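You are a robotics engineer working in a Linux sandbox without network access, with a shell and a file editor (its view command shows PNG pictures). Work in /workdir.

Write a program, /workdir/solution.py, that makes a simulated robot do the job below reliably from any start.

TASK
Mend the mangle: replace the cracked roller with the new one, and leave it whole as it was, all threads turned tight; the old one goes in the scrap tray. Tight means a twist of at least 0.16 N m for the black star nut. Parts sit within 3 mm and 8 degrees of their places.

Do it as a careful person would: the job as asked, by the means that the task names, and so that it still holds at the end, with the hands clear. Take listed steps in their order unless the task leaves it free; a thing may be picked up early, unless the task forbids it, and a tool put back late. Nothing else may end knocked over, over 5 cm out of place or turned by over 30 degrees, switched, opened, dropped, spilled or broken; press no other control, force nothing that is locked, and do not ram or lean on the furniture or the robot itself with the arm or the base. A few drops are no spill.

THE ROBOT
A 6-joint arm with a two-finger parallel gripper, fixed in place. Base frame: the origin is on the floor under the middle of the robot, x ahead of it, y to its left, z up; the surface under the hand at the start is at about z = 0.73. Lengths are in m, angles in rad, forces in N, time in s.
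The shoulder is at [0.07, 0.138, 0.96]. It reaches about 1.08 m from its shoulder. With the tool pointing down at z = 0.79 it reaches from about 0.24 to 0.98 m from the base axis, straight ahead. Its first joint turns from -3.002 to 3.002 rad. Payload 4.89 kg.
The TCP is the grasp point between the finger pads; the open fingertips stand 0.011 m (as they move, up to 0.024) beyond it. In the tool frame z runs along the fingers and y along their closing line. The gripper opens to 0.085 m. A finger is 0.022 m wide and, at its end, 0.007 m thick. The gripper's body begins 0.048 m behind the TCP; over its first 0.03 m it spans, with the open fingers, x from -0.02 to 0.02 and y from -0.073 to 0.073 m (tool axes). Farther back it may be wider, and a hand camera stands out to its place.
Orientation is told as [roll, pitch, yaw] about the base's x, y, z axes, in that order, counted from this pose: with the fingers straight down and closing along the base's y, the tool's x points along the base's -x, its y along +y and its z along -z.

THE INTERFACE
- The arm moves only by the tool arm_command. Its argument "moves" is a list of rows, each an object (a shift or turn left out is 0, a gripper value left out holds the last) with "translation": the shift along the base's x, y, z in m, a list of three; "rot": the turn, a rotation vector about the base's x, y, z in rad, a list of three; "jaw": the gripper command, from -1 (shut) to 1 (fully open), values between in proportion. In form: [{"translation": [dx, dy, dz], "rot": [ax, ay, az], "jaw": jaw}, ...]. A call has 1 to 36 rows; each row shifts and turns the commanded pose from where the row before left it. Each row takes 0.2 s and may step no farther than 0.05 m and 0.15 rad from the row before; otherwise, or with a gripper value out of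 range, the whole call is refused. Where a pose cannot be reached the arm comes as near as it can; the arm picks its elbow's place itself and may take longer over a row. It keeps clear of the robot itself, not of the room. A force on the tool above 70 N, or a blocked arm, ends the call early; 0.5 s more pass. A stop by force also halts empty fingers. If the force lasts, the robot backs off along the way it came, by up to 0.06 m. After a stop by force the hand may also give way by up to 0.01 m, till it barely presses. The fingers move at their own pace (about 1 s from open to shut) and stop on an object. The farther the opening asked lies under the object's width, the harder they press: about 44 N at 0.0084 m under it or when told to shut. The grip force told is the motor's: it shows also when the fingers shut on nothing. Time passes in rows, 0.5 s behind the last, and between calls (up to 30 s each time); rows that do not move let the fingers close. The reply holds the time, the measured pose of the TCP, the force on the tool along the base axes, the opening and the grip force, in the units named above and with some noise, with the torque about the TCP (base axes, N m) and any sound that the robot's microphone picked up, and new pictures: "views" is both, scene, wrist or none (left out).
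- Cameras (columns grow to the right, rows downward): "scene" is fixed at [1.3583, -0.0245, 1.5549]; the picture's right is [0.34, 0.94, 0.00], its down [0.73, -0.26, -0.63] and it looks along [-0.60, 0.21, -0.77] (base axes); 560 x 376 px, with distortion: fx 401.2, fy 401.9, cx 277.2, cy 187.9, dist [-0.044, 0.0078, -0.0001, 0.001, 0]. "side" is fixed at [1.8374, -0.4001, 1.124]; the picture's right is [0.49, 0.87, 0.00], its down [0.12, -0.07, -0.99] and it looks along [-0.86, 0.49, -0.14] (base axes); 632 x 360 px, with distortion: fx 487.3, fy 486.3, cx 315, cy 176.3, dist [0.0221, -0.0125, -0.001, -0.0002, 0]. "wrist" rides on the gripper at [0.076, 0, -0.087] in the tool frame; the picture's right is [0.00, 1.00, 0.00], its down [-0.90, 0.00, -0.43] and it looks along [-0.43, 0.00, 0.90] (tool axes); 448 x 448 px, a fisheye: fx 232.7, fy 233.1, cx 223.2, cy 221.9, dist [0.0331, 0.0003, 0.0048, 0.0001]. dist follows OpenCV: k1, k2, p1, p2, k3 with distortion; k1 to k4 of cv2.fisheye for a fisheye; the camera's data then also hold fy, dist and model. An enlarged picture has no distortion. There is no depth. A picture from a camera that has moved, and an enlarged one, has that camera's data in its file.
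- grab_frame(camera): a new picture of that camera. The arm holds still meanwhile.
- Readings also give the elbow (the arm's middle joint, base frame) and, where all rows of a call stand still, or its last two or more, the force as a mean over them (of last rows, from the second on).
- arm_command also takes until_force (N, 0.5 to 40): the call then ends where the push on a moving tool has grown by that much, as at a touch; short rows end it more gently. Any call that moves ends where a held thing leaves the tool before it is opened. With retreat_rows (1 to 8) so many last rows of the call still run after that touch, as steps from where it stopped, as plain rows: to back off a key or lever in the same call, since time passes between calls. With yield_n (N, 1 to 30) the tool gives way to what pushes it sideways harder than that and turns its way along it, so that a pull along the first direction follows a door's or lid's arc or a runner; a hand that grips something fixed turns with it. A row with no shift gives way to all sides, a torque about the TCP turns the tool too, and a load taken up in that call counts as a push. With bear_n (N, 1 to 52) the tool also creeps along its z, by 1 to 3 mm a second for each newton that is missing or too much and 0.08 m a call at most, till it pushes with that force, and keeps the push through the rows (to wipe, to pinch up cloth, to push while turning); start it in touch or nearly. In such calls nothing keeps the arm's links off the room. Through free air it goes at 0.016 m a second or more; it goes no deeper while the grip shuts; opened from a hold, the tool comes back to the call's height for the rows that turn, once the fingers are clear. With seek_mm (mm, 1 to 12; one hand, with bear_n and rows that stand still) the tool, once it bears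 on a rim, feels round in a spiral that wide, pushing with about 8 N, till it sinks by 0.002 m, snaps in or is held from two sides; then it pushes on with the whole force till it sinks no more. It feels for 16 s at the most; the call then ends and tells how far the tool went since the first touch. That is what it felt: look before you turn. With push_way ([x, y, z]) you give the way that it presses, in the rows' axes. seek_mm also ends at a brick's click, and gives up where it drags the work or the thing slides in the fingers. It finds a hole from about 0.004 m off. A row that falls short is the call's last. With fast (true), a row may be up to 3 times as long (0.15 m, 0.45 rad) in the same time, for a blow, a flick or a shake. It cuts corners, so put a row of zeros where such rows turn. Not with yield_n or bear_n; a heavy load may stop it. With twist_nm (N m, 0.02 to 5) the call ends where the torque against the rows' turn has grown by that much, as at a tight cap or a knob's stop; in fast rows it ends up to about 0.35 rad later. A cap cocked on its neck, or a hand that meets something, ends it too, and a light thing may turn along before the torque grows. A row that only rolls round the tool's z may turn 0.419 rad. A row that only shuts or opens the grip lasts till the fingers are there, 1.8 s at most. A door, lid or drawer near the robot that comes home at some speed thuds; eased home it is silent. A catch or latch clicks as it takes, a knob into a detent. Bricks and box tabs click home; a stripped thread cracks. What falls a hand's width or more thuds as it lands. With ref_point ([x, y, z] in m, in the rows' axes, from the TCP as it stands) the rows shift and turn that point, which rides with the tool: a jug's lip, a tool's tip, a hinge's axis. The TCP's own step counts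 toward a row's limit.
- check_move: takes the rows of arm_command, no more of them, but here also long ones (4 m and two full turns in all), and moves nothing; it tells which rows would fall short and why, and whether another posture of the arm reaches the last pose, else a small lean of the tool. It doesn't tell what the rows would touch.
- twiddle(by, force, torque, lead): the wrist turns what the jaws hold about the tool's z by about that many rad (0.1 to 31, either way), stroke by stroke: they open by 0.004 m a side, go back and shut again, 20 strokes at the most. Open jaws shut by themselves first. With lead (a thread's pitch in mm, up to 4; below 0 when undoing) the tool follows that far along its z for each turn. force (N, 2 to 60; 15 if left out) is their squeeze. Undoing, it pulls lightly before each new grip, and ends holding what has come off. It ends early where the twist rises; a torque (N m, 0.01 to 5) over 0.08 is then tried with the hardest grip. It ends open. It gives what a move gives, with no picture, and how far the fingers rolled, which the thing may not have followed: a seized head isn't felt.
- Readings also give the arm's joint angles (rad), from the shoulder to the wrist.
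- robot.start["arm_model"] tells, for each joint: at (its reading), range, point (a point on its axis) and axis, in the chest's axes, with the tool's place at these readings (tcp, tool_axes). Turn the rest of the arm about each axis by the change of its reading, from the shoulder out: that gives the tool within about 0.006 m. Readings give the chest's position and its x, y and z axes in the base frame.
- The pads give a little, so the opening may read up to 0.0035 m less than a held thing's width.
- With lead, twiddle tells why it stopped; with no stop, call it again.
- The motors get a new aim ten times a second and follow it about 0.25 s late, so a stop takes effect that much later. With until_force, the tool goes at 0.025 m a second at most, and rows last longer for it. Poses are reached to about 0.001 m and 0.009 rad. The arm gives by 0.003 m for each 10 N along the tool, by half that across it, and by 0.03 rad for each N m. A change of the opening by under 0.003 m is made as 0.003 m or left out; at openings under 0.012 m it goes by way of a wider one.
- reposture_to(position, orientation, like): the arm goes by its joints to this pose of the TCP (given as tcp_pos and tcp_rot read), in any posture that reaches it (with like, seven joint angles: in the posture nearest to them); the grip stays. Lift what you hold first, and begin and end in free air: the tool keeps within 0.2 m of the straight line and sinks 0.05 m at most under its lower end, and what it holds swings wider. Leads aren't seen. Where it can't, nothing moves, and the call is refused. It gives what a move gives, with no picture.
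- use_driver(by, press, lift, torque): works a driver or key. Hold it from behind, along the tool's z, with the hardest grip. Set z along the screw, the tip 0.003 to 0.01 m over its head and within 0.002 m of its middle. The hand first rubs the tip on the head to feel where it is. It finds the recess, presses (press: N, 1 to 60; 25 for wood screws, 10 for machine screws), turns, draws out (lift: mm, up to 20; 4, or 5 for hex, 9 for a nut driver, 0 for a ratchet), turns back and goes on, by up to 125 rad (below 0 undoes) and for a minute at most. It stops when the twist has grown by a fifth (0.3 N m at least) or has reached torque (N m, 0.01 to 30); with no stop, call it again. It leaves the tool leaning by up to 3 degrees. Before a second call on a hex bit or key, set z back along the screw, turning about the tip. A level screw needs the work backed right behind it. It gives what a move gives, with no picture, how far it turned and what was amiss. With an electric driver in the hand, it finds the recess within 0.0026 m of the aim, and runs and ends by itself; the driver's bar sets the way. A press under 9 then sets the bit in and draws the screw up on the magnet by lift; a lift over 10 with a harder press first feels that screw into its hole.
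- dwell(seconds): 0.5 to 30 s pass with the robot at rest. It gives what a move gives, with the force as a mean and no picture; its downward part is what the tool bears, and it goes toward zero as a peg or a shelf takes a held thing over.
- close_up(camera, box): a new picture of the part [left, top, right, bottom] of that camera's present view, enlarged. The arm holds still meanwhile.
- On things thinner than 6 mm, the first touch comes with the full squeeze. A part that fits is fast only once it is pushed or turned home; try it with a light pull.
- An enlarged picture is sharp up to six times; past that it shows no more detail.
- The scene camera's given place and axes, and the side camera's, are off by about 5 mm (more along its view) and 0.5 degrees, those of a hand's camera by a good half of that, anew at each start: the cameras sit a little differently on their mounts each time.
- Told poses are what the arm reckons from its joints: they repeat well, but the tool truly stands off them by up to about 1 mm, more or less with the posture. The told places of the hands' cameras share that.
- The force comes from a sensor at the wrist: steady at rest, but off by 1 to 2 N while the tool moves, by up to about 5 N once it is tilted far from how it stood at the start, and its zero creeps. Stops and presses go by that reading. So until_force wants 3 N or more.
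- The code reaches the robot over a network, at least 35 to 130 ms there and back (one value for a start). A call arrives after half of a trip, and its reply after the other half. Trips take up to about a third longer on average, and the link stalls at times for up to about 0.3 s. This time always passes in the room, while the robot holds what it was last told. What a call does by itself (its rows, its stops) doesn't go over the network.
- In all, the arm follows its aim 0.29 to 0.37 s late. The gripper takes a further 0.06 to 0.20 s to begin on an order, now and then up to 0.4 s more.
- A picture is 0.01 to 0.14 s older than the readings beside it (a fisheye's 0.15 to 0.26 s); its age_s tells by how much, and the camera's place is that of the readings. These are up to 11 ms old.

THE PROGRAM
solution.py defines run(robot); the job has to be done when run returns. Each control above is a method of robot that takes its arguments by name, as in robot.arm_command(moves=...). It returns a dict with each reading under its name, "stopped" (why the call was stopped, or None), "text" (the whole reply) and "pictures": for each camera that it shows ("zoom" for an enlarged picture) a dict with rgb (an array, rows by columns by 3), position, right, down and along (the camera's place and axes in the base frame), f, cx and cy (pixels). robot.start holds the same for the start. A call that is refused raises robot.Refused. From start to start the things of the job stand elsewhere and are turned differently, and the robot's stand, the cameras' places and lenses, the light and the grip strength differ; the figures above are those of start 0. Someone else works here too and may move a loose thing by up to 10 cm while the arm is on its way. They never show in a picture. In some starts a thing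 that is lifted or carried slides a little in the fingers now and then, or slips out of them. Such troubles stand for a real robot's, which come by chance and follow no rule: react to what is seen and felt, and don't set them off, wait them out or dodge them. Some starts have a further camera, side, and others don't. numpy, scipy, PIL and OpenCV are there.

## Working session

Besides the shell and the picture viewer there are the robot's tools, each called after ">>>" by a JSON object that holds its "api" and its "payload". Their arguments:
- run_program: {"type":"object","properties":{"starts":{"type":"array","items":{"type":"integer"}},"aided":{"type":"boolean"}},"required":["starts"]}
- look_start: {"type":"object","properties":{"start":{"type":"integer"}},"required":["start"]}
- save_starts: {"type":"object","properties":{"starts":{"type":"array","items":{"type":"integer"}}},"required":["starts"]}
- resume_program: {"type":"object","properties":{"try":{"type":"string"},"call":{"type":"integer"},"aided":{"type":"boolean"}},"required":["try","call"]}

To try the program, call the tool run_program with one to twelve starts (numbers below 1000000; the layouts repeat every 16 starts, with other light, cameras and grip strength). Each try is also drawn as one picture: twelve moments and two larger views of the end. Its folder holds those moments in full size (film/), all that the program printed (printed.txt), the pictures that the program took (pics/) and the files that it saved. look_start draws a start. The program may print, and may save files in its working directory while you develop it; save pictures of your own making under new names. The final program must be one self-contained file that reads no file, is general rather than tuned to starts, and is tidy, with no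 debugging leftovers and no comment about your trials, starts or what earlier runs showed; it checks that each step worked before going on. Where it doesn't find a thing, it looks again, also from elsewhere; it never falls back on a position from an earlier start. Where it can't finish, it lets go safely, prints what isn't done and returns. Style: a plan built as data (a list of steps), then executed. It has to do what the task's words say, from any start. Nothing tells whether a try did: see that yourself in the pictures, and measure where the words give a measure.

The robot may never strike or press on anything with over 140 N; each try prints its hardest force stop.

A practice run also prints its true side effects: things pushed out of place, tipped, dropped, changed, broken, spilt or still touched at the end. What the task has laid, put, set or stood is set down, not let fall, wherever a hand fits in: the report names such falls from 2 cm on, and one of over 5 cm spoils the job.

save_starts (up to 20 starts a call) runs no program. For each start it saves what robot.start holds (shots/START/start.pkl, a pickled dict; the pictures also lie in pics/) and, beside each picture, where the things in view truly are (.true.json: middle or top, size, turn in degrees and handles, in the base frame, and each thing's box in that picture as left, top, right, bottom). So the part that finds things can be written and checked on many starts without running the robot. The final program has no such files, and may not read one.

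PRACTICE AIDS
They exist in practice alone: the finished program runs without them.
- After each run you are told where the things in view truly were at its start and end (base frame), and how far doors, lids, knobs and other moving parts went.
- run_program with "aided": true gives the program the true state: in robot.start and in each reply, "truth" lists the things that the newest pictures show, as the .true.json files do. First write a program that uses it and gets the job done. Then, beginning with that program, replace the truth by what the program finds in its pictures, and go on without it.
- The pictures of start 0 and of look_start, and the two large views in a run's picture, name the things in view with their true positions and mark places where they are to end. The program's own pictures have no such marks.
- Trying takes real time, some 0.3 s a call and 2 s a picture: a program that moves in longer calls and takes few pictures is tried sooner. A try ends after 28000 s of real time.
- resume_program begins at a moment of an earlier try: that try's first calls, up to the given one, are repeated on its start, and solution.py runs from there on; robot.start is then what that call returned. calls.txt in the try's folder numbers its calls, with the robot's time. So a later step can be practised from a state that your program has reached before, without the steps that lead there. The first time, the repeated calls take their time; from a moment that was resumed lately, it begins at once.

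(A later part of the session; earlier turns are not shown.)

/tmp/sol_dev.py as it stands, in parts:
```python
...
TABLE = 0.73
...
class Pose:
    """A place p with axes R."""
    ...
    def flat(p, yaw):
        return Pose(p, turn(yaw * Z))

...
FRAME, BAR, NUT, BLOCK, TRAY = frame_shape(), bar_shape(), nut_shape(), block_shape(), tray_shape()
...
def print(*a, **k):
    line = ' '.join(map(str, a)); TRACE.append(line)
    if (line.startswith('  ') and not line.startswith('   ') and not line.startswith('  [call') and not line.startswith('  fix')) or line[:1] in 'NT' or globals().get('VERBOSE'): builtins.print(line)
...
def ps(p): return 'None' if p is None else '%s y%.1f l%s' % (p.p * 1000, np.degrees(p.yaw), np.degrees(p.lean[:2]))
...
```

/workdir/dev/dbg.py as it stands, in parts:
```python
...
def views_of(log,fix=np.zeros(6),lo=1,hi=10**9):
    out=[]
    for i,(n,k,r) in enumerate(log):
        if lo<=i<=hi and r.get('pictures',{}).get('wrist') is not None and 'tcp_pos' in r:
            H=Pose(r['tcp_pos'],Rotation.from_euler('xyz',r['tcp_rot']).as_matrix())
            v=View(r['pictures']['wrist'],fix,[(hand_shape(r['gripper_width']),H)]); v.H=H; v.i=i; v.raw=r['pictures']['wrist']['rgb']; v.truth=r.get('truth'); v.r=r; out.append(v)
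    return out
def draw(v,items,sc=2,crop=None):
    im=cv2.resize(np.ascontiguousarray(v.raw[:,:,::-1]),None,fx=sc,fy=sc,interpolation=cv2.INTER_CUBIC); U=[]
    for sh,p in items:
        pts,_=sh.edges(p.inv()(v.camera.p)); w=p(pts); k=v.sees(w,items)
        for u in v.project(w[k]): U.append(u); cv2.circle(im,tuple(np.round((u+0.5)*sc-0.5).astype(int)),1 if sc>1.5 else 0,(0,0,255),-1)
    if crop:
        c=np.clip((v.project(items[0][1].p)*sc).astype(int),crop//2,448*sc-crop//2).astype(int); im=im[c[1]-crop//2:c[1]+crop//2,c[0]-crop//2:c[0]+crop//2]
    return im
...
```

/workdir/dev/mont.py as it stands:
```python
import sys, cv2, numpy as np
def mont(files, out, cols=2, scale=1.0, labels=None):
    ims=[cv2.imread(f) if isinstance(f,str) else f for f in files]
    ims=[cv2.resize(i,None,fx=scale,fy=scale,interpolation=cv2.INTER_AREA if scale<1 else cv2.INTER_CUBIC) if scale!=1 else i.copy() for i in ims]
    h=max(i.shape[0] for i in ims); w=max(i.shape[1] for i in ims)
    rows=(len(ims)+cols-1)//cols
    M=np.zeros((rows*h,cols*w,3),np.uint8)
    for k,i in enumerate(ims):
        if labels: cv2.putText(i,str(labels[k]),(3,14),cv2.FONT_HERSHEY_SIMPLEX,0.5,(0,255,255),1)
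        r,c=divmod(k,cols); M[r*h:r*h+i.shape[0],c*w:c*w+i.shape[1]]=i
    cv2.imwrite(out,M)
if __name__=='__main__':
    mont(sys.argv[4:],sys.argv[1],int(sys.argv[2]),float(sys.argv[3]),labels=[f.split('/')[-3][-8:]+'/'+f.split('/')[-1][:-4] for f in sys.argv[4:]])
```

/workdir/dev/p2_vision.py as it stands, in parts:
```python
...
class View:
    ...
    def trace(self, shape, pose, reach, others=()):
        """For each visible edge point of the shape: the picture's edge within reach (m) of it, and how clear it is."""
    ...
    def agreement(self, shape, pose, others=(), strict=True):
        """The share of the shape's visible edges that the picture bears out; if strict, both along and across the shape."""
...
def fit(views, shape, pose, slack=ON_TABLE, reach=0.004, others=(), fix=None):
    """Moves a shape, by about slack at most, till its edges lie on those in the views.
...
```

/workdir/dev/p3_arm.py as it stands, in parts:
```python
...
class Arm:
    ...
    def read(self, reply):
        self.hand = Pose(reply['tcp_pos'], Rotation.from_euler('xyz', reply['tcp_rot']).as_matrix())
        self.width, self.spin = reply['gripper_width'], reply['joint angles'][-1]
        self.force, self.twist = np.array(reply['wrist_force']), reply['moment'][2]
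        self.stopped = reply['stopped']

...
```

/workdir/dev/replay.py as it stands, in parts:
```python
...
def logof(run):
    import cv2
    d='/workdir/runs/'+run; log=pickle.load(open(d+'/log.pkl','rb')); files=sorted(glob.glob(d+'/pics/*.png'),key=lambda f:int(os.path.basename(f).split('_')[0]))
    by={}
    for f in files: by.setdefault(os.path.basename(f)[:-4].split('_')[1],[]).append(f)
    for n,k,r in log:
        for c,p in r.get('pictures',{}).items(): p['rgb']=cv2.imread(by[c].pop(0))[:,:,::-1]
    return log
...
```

>>> {"api": "run_program", "payload": {"starts": [2,5,6,14,7,4], "aided": true}}

```text
start 2: the program ran to its end; ended at 695 s after 403 calls; force stops 0; side effects: none; picture: runs/014_start2/film.png
truly, at the start (base frame, m): mangle middle [0.758, 0.091, 0.795], turned -54.0 degrees; new roller middle [0.812, 0.298, 0.757], turned -65.0 degrees; pressure block middle [0.69, 0.187, 0.813], turned -54.0 degrees; pressure block middle [0.8, 0.032, 0.812], turned -54.0 degrees; wooden spring bar middle [0.746, 0.11, 0.832], turned -54.0 degrees; black star nut middle [0.676, 0.207, 0.846], turned -54.0 degrees; black star nut middle [0.815, 0.012, 0.846], turned -54.0 degrees; cracked roller middle [0.745, 0.109, 0.79], turned -54.0 degrees; scrap tray top [0.459, 0.462, 0.734], turned -27.0 degrees
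truly, at the end (base frame, m): mangle middle [0.758, 0.091, 0.795], turned -55.0 degrees; new roller middle [0.812, 0.298, 0.757], turned -65.0 degrees; pressure block middle [0.691, 0.187, 0.813], turned -55.0 degrees; pressure block middle [0.801, 0.032, 0.812], turned -54.0 degrees; wooden spring bar middle [0.746, 0.11, 0.832], turned -55.0 degrees; black star nut middle [0.676, 0.207, 0.846], turned -92.0 degrees; black star nut middle [0.815, 0.012, 0.846], turned 118.0 degrees; cracked roller middle [0.745, 0.109, 0.79], turned -55.0 degrees; scrap tray top [0.459, 0.462, 0.734], turned -27.0 degrees; roller cradle middle [0.812, 0.298, 0.739], turned -65.0 degrees
The mangle is mended.
  [end call 403, t 695, real 1299]

start 5: the program ran to its end; ended at 688 s after 388 calls; force stops 0; side effects: none; picture: runs/014_start5/film.png
truly, at the start (base frame, m): mangle middle [0.787, 0.152, 0.795], turned 0.0 degrees; new roller middle [0.882, 0.385, 0.757], turned -31.0 degrees; pressure block middle [0.669, 0.151, 0.813], turned 0.0 degrees; pressure block middle [0.859, 0.152, 0.812], turned 0.0 degrees; wooden spring bar middle [0.764, 0.152, 0.832], turned 0.0 degrees; black star nut middle [0.644, 0.151, 0.846], turned 0.0 degrees; black star nut middle [0.884, 0.152, 0.846], turned 0.0 degrees; cracked roller middle [0.764, 0.151, 0.79], turned 0.0 degrees; scrap tray top [0.51, 0.52, 0.734], turned -57.0 degrees
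truly, at the end (base frame, m): mangle middle [0.787, 0.152, 0.795], turned 0.0 degrees; new roller middle [0.882, 0.385, 0.757], turned -31.0 degrees; pressure block middle [0.669, 0.151, 0.813], turned 0.0 degrees; pressure block middle [0.86, 0.153, 0.812], turned 0.0 degrees; wooden spring bar middle [0.764, 0.152, 0.832], turned 0.0 degrees; black star nut middle [0.644, 0.151, 0.846], turned -111.0 degrees; black star nut middle [0.884, 0.152, 0.846], turned 174.0 degrees; cracked roller middle [0.765, 0.151, 0.79], turned 0.0 degrees; scrap tray top [0.51, 0.52, 0.734], turned -57.0 degrees; roller cradle middle [0.882, 0.385, 0.739], turned -31.0 degrees; mangle leaflet middle [1.021, 0.547, 0.863], turned -48.0 degrees
The mangle is mended.
  [end call 388, t 688, real 1316]

start 6: the program ran to its end; ended at 783 s after 422 calls; force stops 0; side effects: none; picture: runs/014_start6/film.png
truly, at the start (base frame, m): mangle middle [0.498, 0.638, 0.795], turned 32.0 degrees; new roller middle [0.472, 0.83, 0.757], turned 3.0 degrees; pressure block middle [0.399, 0.575, 0.813], turned 32.0 degrees; pressure block middle [0.56, 0.676, 0.812], turned 32.0 degrees; wooden spring bar middle [0.479, 0.627, 0.832], turned 32.0 degrees; black star nut middle [0.378, 0.562, 0.846], turned 32.0 degrees; black star nut middle [0.581, 0.69, 0.846], turned 32.0 degrees; cracked roller middle [0.479, 0.625, 0.79], turned 32.0 degrees; scrap tray top [0.138, 0.714, 0.734], turned -20.0 degrees
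truly, at the end (base frame, m): mangle middle [0.498, 0.638, 0.795], turned 32.0 degrees; new roller middle [0.472, 0.83, 0.757], turned 3.0 degrees; pressure block middle [0.399, 0.575, 0.812], turned 32.0 degrees; pressure block middle [0.56, 0.676, 0.812], turned 32.0 degrees; wooden spring bar middle [0.479, 0.626, 0.831], turned 32.0 degrees; black star nut middle [0.378, 0.562, 0.845], turned 106.0 degrees; black star nut middle [0.581, 0.69, 0.845], turned -11.0 degrees; cracked roller middle [0.48, 0.625, 0.79], turned 32.0 degrees; scrap tray top [0.138, 0.714, 0.734], turned -20.0 degrees; roller cradle middle [0.472, 0.83, 0.739], turned 3.0 degrees; mangle leaflet middle [0.495, 1.046, 0.863], turned -4.0 degrees
truly, parts that move: airer winch crank turns from 0 (shut) to 1440 (open) degrees: 0 at the start, 0 to 0 on the way, 0 at the end
The mangle is mended.
  [end call 422, t 783, real 1467]

start 14: the program ran to its end; ended at 812 s after 439 calls; force stops 0; side effects: none; picture: runs/014_start14/film.png
truly, at the start (base frame, m): mangle middle [0.476, -0.637, 0.795], turned -74.0 degrees; new roller middle [0.678, -0.54, 0.757], turned -82.0 degrees; pressure block middle [0.442, -0.524, 0.813], turned -74.0 degrees; pressure block middle [0.496, -0.706, 0.812], turned -74.0 degrees; wooden spring bar middle [0.47, -0.615, 0.832], turned -74.0 degrees; black star nut middle [0.435, -0.5, 0.846], turned -74.0 degrees; black star nut middle [0.503, -0.73, 0.846], turned -74.0 degrees; cracked roller middle [0.469, -0.615, 0.79], turned -74.0 degrees; scrap tray top [0.553, -0.214, 0.734], turned -105.0 degrees; scrap tray middle [0.553, -0.214, 0.745], turned -105.0 degrees
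truly, at the end (base frame, m): mangle middle [0.476, -0.637, 0.795], turned -74.0 degrees; new roller middle [0.678, -0.54, 0.757], turned -82.0 degrees; pressure block middle [0.443, -0.524, 0.812], turned -74.0 degrees; pressure block middle [0.496, -0.706, 0.812], turned -74.0 degrees; wooden spring bar middle [0.47, -0.615, 0.831], turned -74.0 degrees; black star nut middle [0.436, -0.5, 0.845], turned -43.0 degrees; black star nut middle [0.503, -0.73, 0.845], turned -167.0 degrees; cracked roller middle [0.469, -0.615, 0.79], turned -74.0 degrees; scrap tray top [0.553, -0.214, 0.734], turned -105.0 degrees; roller cradle middle [0.678, -0.54, 0.739], turned -82.0 degrees
The mangle is mended.
  [end call 439, t 812, real 1554]

start 7: the program ran to its end; ended at 727 s after 371 calls; force stops 0; side effects: none; picture: runs/014_start7/film.png
truly, at the start (base frame, m): mangle middle [0.387, -0.575, 0.795], turned -141.0 degrees; new roller middle [0.603, -0.668, 0.757], turned -138.0 degrees; pressure block middle [0.479, -0.501, 0.813], turned -141.0 degrees; pressure block middle [0.33, -0.62, 0.812], turned -141.0 degrees; wooden spring bar middle [0.405, -0.561, 0.832], turned -141.0 degrees; black star nut middle [0.498, -0.486, 0.846], turned -141.0 degrees; black star nut middle [0.311, -0.636, 0.846], turned -141.0 degrees; cracked roller middle [0.404, -0.56, 0.79], turned -141.0 degrees; scrap tray top [0.73, -0.307, 0.734], turned -130.0 degrees
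truly, at the end (base frame, m): mangle middle [0.387, -0.575, 0.795], turned -141.0 degrees; new roller middle [0.603, -0.668, 0.757], turned -138.0 degrees; pressure block middle [0.478, -0.502, 0.813], turned -141.0 degrees; pressure block middle [0.33, -0.621, 0.812], turned -141.0 degrees; wooden spring bar middle [0.405, -0.561, 0.832], turned -141.0 degrees; black star nut middle [0.498, -0.486, 0.846], turned 142.0 degrees; black star nut middle [0.311, -0.636, 0.846], turned 76.0 degrees; cracked roller middle [0.404, -0.56, 0.79], turned -141.0 degrees; scrap tray top [0.73, -0.307, 0.734], turned -130.0 degrees; roller cradle middle [0.603, -0.668, 0.739], turned -138.0 degrees; scrap tray middle [0.73, -0.307, 0.745], turned -130.0 degrees; mangle leaflet middle [0.762, -0.807, 0.863], turned -139.0 degrees
The mangle is mended.
  [end call 371, t 727, real 1293]

start 4: the program ran to its end; ended at 681 s after 385 calls; force stops 0; side effects: none; picture: runs/014_start4/film.png
truly, at the start (base frame, m): mangle middle [0.709, 0.163, 0.795], turned -64.0 degrees; new roller middle [0.852, 0.302, 0.757], turned -38.0 degrees; pressure block middle [0.657, 0.268, 0.813], turned -64.0 degrees; pressure block middle [0.741, 0.098, 0.812], turned -64.0 degrees; wooden spring bar middle [0.7, 0.183, 0.832], turned -64.0 degrees; black star nut middle [0.646, 0.29, 0.846], turned -64.0 degrees; black star nut middle [0.752, 0.075, 0.846], turned -64.0 degrees; cracked roller middle [0.699, 0.183, 0.79], turned -64.0 degrees; scrap tray top [0.516, 0.458, 0.734], turned -63.0 degrees
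truly, at the end (base frame, m): mangle middle [0.709, 0.162, 0.795], turned -64.0 degrees; new roller middle [0.852, 0.302, 0.757], turned -38.0 degrees; pressure block middle [0.658, 0.268, 0.813], turned -64.0 degrees; pressure block middle [0.742, 0.097, 0.812], turned -64.0 degrees; wooden spring bar middle [0.7, 0.183, 0.832], turned -64.0 degrees; black star nut middle [0.646, 0.29, 0.846], turned -107.0 degrees; black star nut middle [0.752, 0.075, 0.846], turned 106.0 degrees; cracked roller middle [0.698, 0.182, 0.79], turned -64.0 degrees; scrap tray top [0.516, 0.458, 0.734], turned -63.0 degrees; roller cradle middle [0.852, 0.302, 0.739], turned -38.0 degrees
truly, parts that move: airer winch crank turns from 0 (shut) to 1440 (open) degrees: 0 at the start, 0 to 0 on the way, 0 at the end
The mangle is mended.
  [end call 385, t 680, real 1245]
```

```bash
cd /workdir; for s in 2 5 6 14 7 4; do echo "== $s"; grep "^X" runs/014_start$s/trace.txt | grep -v "X    truth\|^X out" | cut -c3-200 | sed 's/ nut//; s/first/1/; s/second/2/; s/run in/in/' | tr '\n' ';' | sed 's/----/\n/g; s/sig \(.\) [-0-9.]* -> [-0-9.]*:/sig:/g; s/\(break\|again\) \(.\) [-0-9.]* -> [-0-9.]*:/\1\2:/g'; echo; done
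```

```text
== 2

 back 1.0;in 1 -11.01 -> 1.76 -0.3;sig: 48;in 2 -11.00 -> 3.81 -0.03;sig: 3 3 4 4 3 3 1 2 4 3 2 4;in 1 0.79 -> 0.82 -0.02;sig: 4 3 3 4 4 0 2 4 4 4 4 4;break1: -2 -2 -3 0 0 -3 -2 -1;again1: 3 1 3 3 4 5 4 4 2 3 5 3;break2: -1 -2 -2 -1 -1 -1 -1 0;
 back 2.0;in 1 -11.00 -> 2.55 -0.28;sig: 49;in 2 -11.00 -> 4.18 -0.3;sig: 48;in 1 0.59 -> 0.61 -0.01;sig: 5 3 4 5 4 5 6 5 4 4 6 4;break1: 0 0 -1 -1 -1 2 0 0;again1: 2 2 6 6 4 4 5 5 4 4 5 5;break2: -1 -1 -1 -1 1 -1 1 -1;
 back 3.0;in 1 -11.00 -> 2.24 -0.29;sig: 3 3 17 18 37;in 2 -11.02 -> 4.07 -0.29;sig: 46;in 1 -0.52 -> 0.67 -0.16;sig: 22 5 4 4 5 3 5 3 5 3 3 4;break1: -3 -3 -3 -2 -1 -1 -1 -2;again1: 5 3 4 3 3 5 4 3 3 4 4 3;break2: -3 -2 -1 -1 -2 -2 -1 -1;
== 5

 back 2.0;in 1 -11.00 -> 1.78 -0.28;sig: 70;in 2 -11.00 -> 3.85 -0.24;sig: 28 72;in 1 -0.21 -> -0.07 -0.18;sig: 4 1 0 4 0 1 3 2 2 2 -1 0;break1: -3 -1 -2 -3 -4 -3 -3 -4;again1: 0 3 1 3 1 1 1 1 3 0 1 -3;break2: -2 -2 -2 -3 -3 -3 -4 -2;
 back 3.0;in 1 -11.01 -> 1.95 -0.02;sig: 52;in 2 -11.02 -> 3.95 -0.03;sig: 45;in 1 -1.00 -> 0.14 -0.03;sig: 2 1 2 0 1 3 4 4 2 3 2 3;break1: -2 -2 -2 -4 -3 -3 -3 -2;again1: 3 3 4 2 2 3 2 3 2 3 2 2;break2: -2 -2 -2 -3 -3 -2 -4 -3;
 back 4.5;in 1 -11.02 -> 2.05 -0.31;sig: 38;in 2 -11.02 -> 3.95 -0.31;sig: 13 24 46;in 1 -2.43 -> 2.24 -0.29;sig: 62;break1: 6 -23 -30 -3 -3 -4 -3 -4;again1: 3 2 2 1 2 2 1 1 1 1 2 1;break2: -25 -20 -17 -22 -27 -2 -3 -3;
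== 6

 back 3.0;in 1 -11.00 -> 1.82 -0.29;sig: 36;in 2 -11.01 -> 3.82 -0.3;sig: 32;in 1 -1.17 -> -0.02 -0.27;sig: 19 3 3 2 4 5 4 4 3 2 4 4;break1: -3 -3 -4 -3 -3 -5 -5 -2;again1: 4 5 3 4 2 3 4 4 5 3 2 2;break2: -25 -18 -18 -15 -21 -26 0 -2;
 back 4.5;in 1 -11.01 -> 1.98 -0.28;sig: 30 22 20 35;in 2 -11.01 -> 3.76 -0.04;sig: 1 1 2 -1 1 2 2 3 3 2 0 2;in 1 -2.35 -> 7.58 -0.08;sig: 9 13 17 16 13 14 15 16 19 18 18 19;break1: -4 -5 -5 -4 -5 -4 -4 -9;again1: 10 6 7 11 16 18 18 20 17 18 55;break2: -39 -35 -37 -34 -34 -34 -34 -5;
 back 1.5;in 1 -10.99 -> 7.15 -0.33;sig: 31;in 2 -11.02 -> 6.97 -0.08;sig: 9 10 12 13 12 13 14 10 10 12 10 7;in 1 5.69 -> 5.70 -0.37;sig: 54;break1: 3 -31 -39 -42 -41 R -36 -37 -29;again1: 46;break2: -6 -4 -7 -7 -5 -5 -5 -4;
== 14

 back 4.5;in 1 -11.01 -> 1.72 -0.08;sig: 4 4 4 4 4 4 4 3 3 4 4 3;in 2 -10.99 -> 4.02 -0.19;sig: 4 12 48;in 1 -2.21 -> 2.45 -0.29;sig: 31;break1: -25 -28 -28 -28 -28 -27 -27 -28;again1: 40;break2: -11 -11 -20 -26 -2 -2 -3 -2;
 back 1.5;in 1 -11.01 -> 6.35 -0.29;sig: 20 35;in 2 -11.02 -> 7.16 -0.04;sig: 14 16 16 15 15 16 16 17 17 17 18 18;in 1 4.94 -> 5.84 -0.11;sig: 15 15 16 17 17 20 21 20 20 20 23 30;break1: -5 -12 -8 -11 -8 -8 -9 -11;again1: 15 16 20 21 24 25 23 13 24 22 32;break2: -6 -14 -12 -13 -10 -10 -10 -14;
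 back 2.5;in 1 -10.99 -> 6.73 -0.03;sig: 28 24 13 31;in 2 -11.01 -> 7.68 -0.07;sig: 12 13 14 17 14 16 17 17 19 20 20 21;in 1 4.40 -> 5.92 -0.08;sig: 13 16 16 15 15 15 17 18 21 22 19 20;break1: 0 -7 -9 -9 -8 -10 -7 -9;again1: 9 14 16 17 22 24 29 19 32;break2: -14 -23 -22 -24 -24 -22 -26 -21;
== 7

 back 1.5;in 1 -11.00 -> 3.89 -0.28;sig: 55;in 2 -11.00 -> 1.77 -0.28;sig: 60;in 1 2.41 -> 2.45 -0.3;sig: 48;break1: 6 -30 -28 -27 -28 -28 R -29 -29;again1: 33;break2: -1 -1 -1 -1 -1 -1 -1 -2;
 back 2.5;in 1 -11.01 -> 4.09 -0.01;sig: 25 13 24 45;in 2 -11.00 -> 1.73 -0.03;sig: 37;in 1 1.77 -> 1.80 -0.3;sig: 59;break1: 9 -25 -26 -29 -30 R -4 -3 -3;again1: 3 2 2 2 2 3 R 2 2 2 3 2 2;break2: -19 -11 -13 -20 -27 -1 -4 -4;
 back 1.0;in 1 -11.01 -> 4.50 -0.03;sig: 1 29 23 10 R 48;in 2 -10.99 -> 1.79 -0.32;sig: 23 10 22 43;in 1 3.71 -> 3.73 -0.23;sig: 64;break1: 7 -17 -25 -31 -31 R -30 -27 -30;again1: 29 24 19 18 37;break2: -25 -21 -19 -13 -19 -22 -30 -3;
== 4

 back 2.5;in 1 -11.00 -> 1.70 -0.29;sig: 40;in 2 -11.00 -> 3.83 -0.29;sig: 56;in 1 -0.77 -> -0.08 -0.21;sig: 24 27 32;break1: -11 -19 -20 -13 -16 -21 -26 0;again1: 4 1 3 4 3 4 3 1 5 3 5 1;break2: 0 -1 0 0 -1 0 -2 -2;
 back 1.0;in 1 -11.00 -> 1.95 -0.26;sig: 14 25 44;in 2 -11.02 -> 4.13 -0.02;sig: 38;in 1 1.08 -> 1.09 -0.14;sig: 67;break1: 8 -15 -19 -24 -2 R -3 0 -1;again1: 3 4 3 4 2 R 3 3 3 3 4 4 5;break2: -1 0 1 1 0 -1 -3 0;
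 back 2.0;in 1 -11.01 -> 2.42 -0.28;sig: 28 21 23 41;in 2 -11.01 -> 4.11 -0.28;sig: 31;in 1 0.60 -> 0.62 0.01;sig: 5 5 6 3 5 5 0 2 4 6 2 3;break1: 0 -1 -4 -2 -1 -1 -1 -1;again1: 4 4 4 6 5 3 4 4 2 5 5 -1;break2: -2 -1 0 0 0 -1 0 -1;
```

```bash
cd /workdir
cat > dev/t7.py <<'E'
from dbg import *
log=logof('012_start23'); fix=np.array([float(x) for x in open('runs/012_start23/trace.txt').read().split('  fix [')[1].split(']')[0].split()])/1000
vs=views_of(log,fix); T=Pose.flat([0.73,-0.307,TABLE],np.radians(-130)); W=Pose.flat([.7202,-.3167,TABLE],np.radians(50.3))
sel=[v for v in vs if v.i in (187,189,191,193,227)]+[v for v in vs if v.i<10][:3]
for v in sel: print(v.i, v.agreement(TRAY,T), v.agreement(TRAY,W), v.agreement(TRAY,fit([v],TRAY,T)[0]), ps(fit([v],TRAY,T)[0]))
mont([draw(v,[(TRAY,T)],1) for v in sel]+[sel[0].raw[:,:,::-1]],'dev/m.png',3,1,labels=[v.i for v in sel]+['raw'])
E
python3 dev/t7.py
```

```text
187 0.31046375435683016 0.1111977959661807 0.31239913673352904 [ 729.7 -307.1  730. ] y-129.8 l[-0.  0.]
189 0.25091684683611865 0.013410937670296726 0.21848740554672752 [ 732.5 -305.9  730. ] y-129.1 l[-0.  0.]
191 0.39693825948479405 0.6181470702395385 0.45189074497703396 [ 727.9 -307.1  730. ] y-129.7 l[-0. -0.]
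193 0.35284356991032517 0.5812751589085791 0.548545936698862 [ 727.3 -308.5  730. ] y-129.6 l[-0.  0.]
227 0.273078546319996 0.14861222069152275 0.3150796797466302 [ 730.1 -306.1  730. ] y-129.8 l[-0.  0.]
3 0.3864554944298082 0.37313229704984247 0.4511186142490507 [ 722.1 -303.9  730. ] y-126.6 l[-0. -0.]
5 0.4984345677435292 0.12534845799540953 0.4831061984276339 [ 729.1 -304.9  730. ] y-129.3 l[-0. -0.]
7 0.41928022334479353 0.6597461017603333 0.43554939513815183 [ 728.3 -307.1  730. ] y-129.7 l[-0. -0.]
```

View /workdir/dev/m.png

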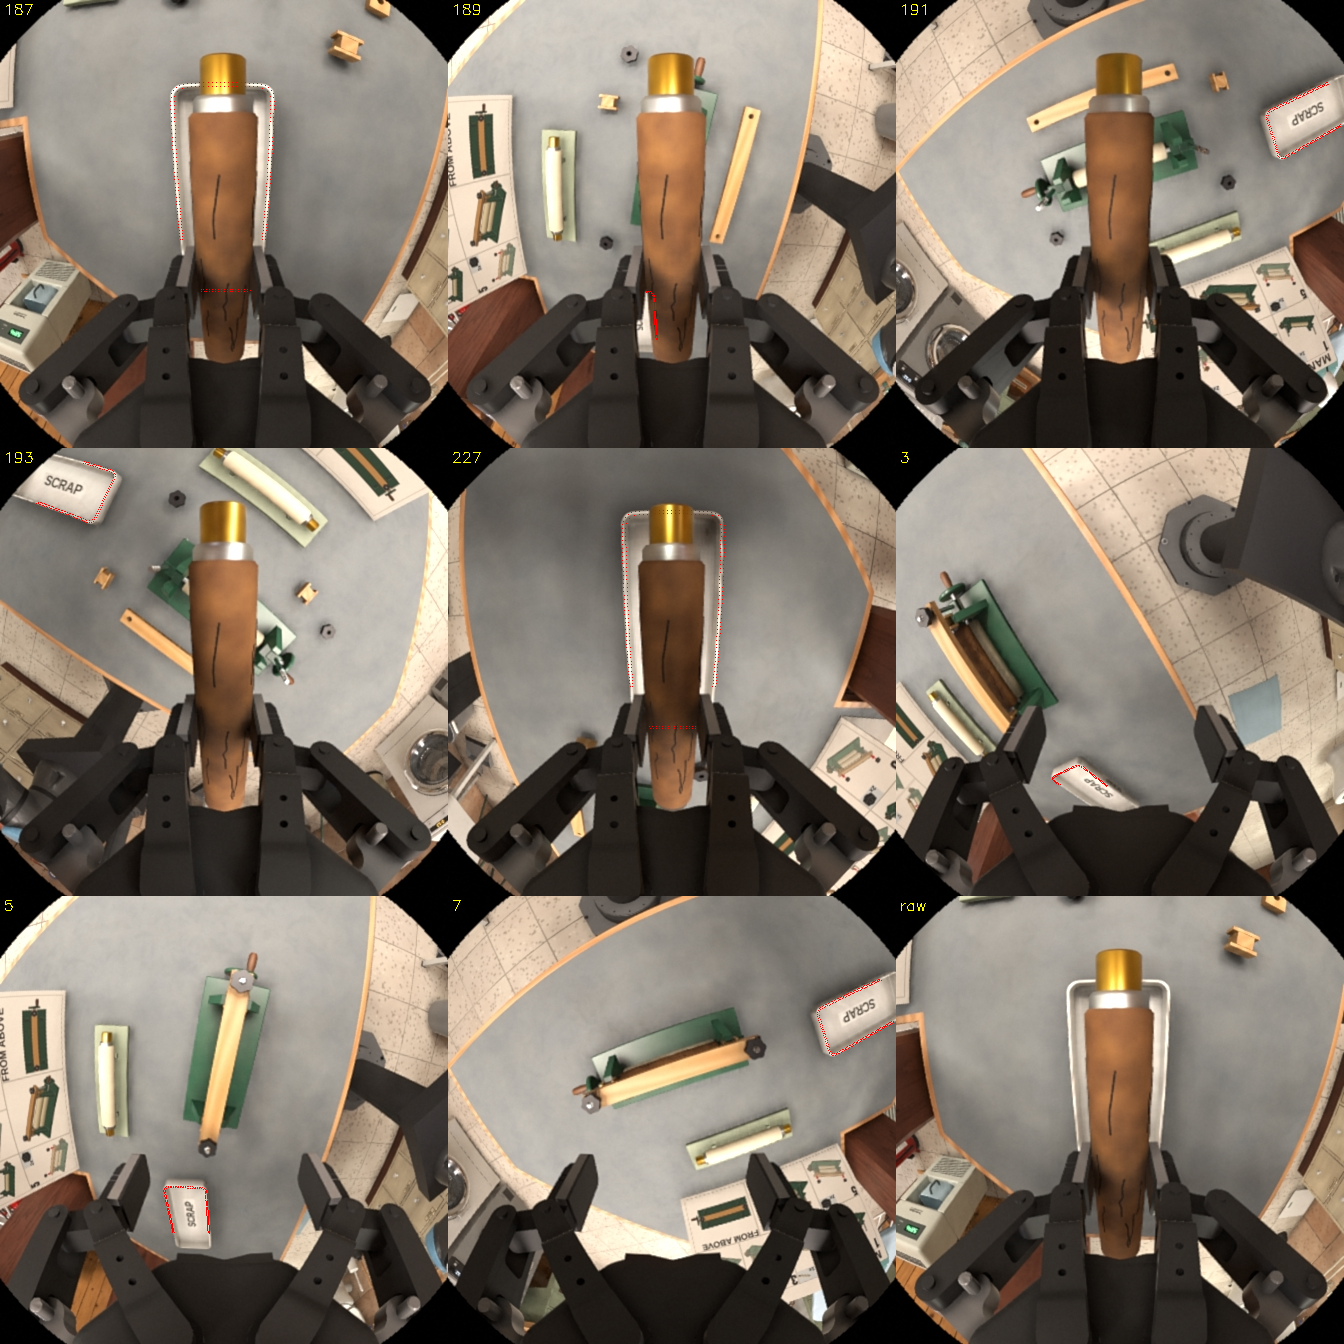

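```bash
cd /workdir; wc -l dev/*.py; cat dev/build.sh
```

```text
    31 dev/dbg.py
    17 dev/e1.py
    25 dev/e2.py
    65 dev/e3.py
    24 dev/e4.py
    51 dev/e5.py
    19 dev/e6.py
     6 dev/g1.py
    50 dev/g2.py
    43 dev/geo.py
    50 dev/lib0.py
    13 dev/mont.py
   274 dev/p1_model.py
   234 dev/p2_vision.py
   127 dev/p3_arm.py
   547 dev/p4_job.py
    33 dev/replay.py
     5 dev/snaps.py
    25 dev/t1.py
    32 dev/t2.py
    15 dev/t3.py
     8 dev/t4.py
     6 dev/t5.py
    32 dev/t6.py
     6 dev/t7.py
    77 dev/tail.py
    12 dev/tq.py
   218 dev/vis.py
    40 dev/x_exp.py
     1 dev/x_survey.py
    12 dev/x_tight.py
  2098 total
#!/bin/bash
# build.sh            -> final solution.py ; build.sh dev [extra.py] -> with logging
cd /workdir
cat dev/p1_model.py dev/p2_vision.py dev/p3_arm.py dev/p4_job.py > solution.py
if [ "$1" = dev ]; then cat dev/tail.py $2 >> solution.py; fi
python3 -m py_compile solution.py && wc -l solution.py
```

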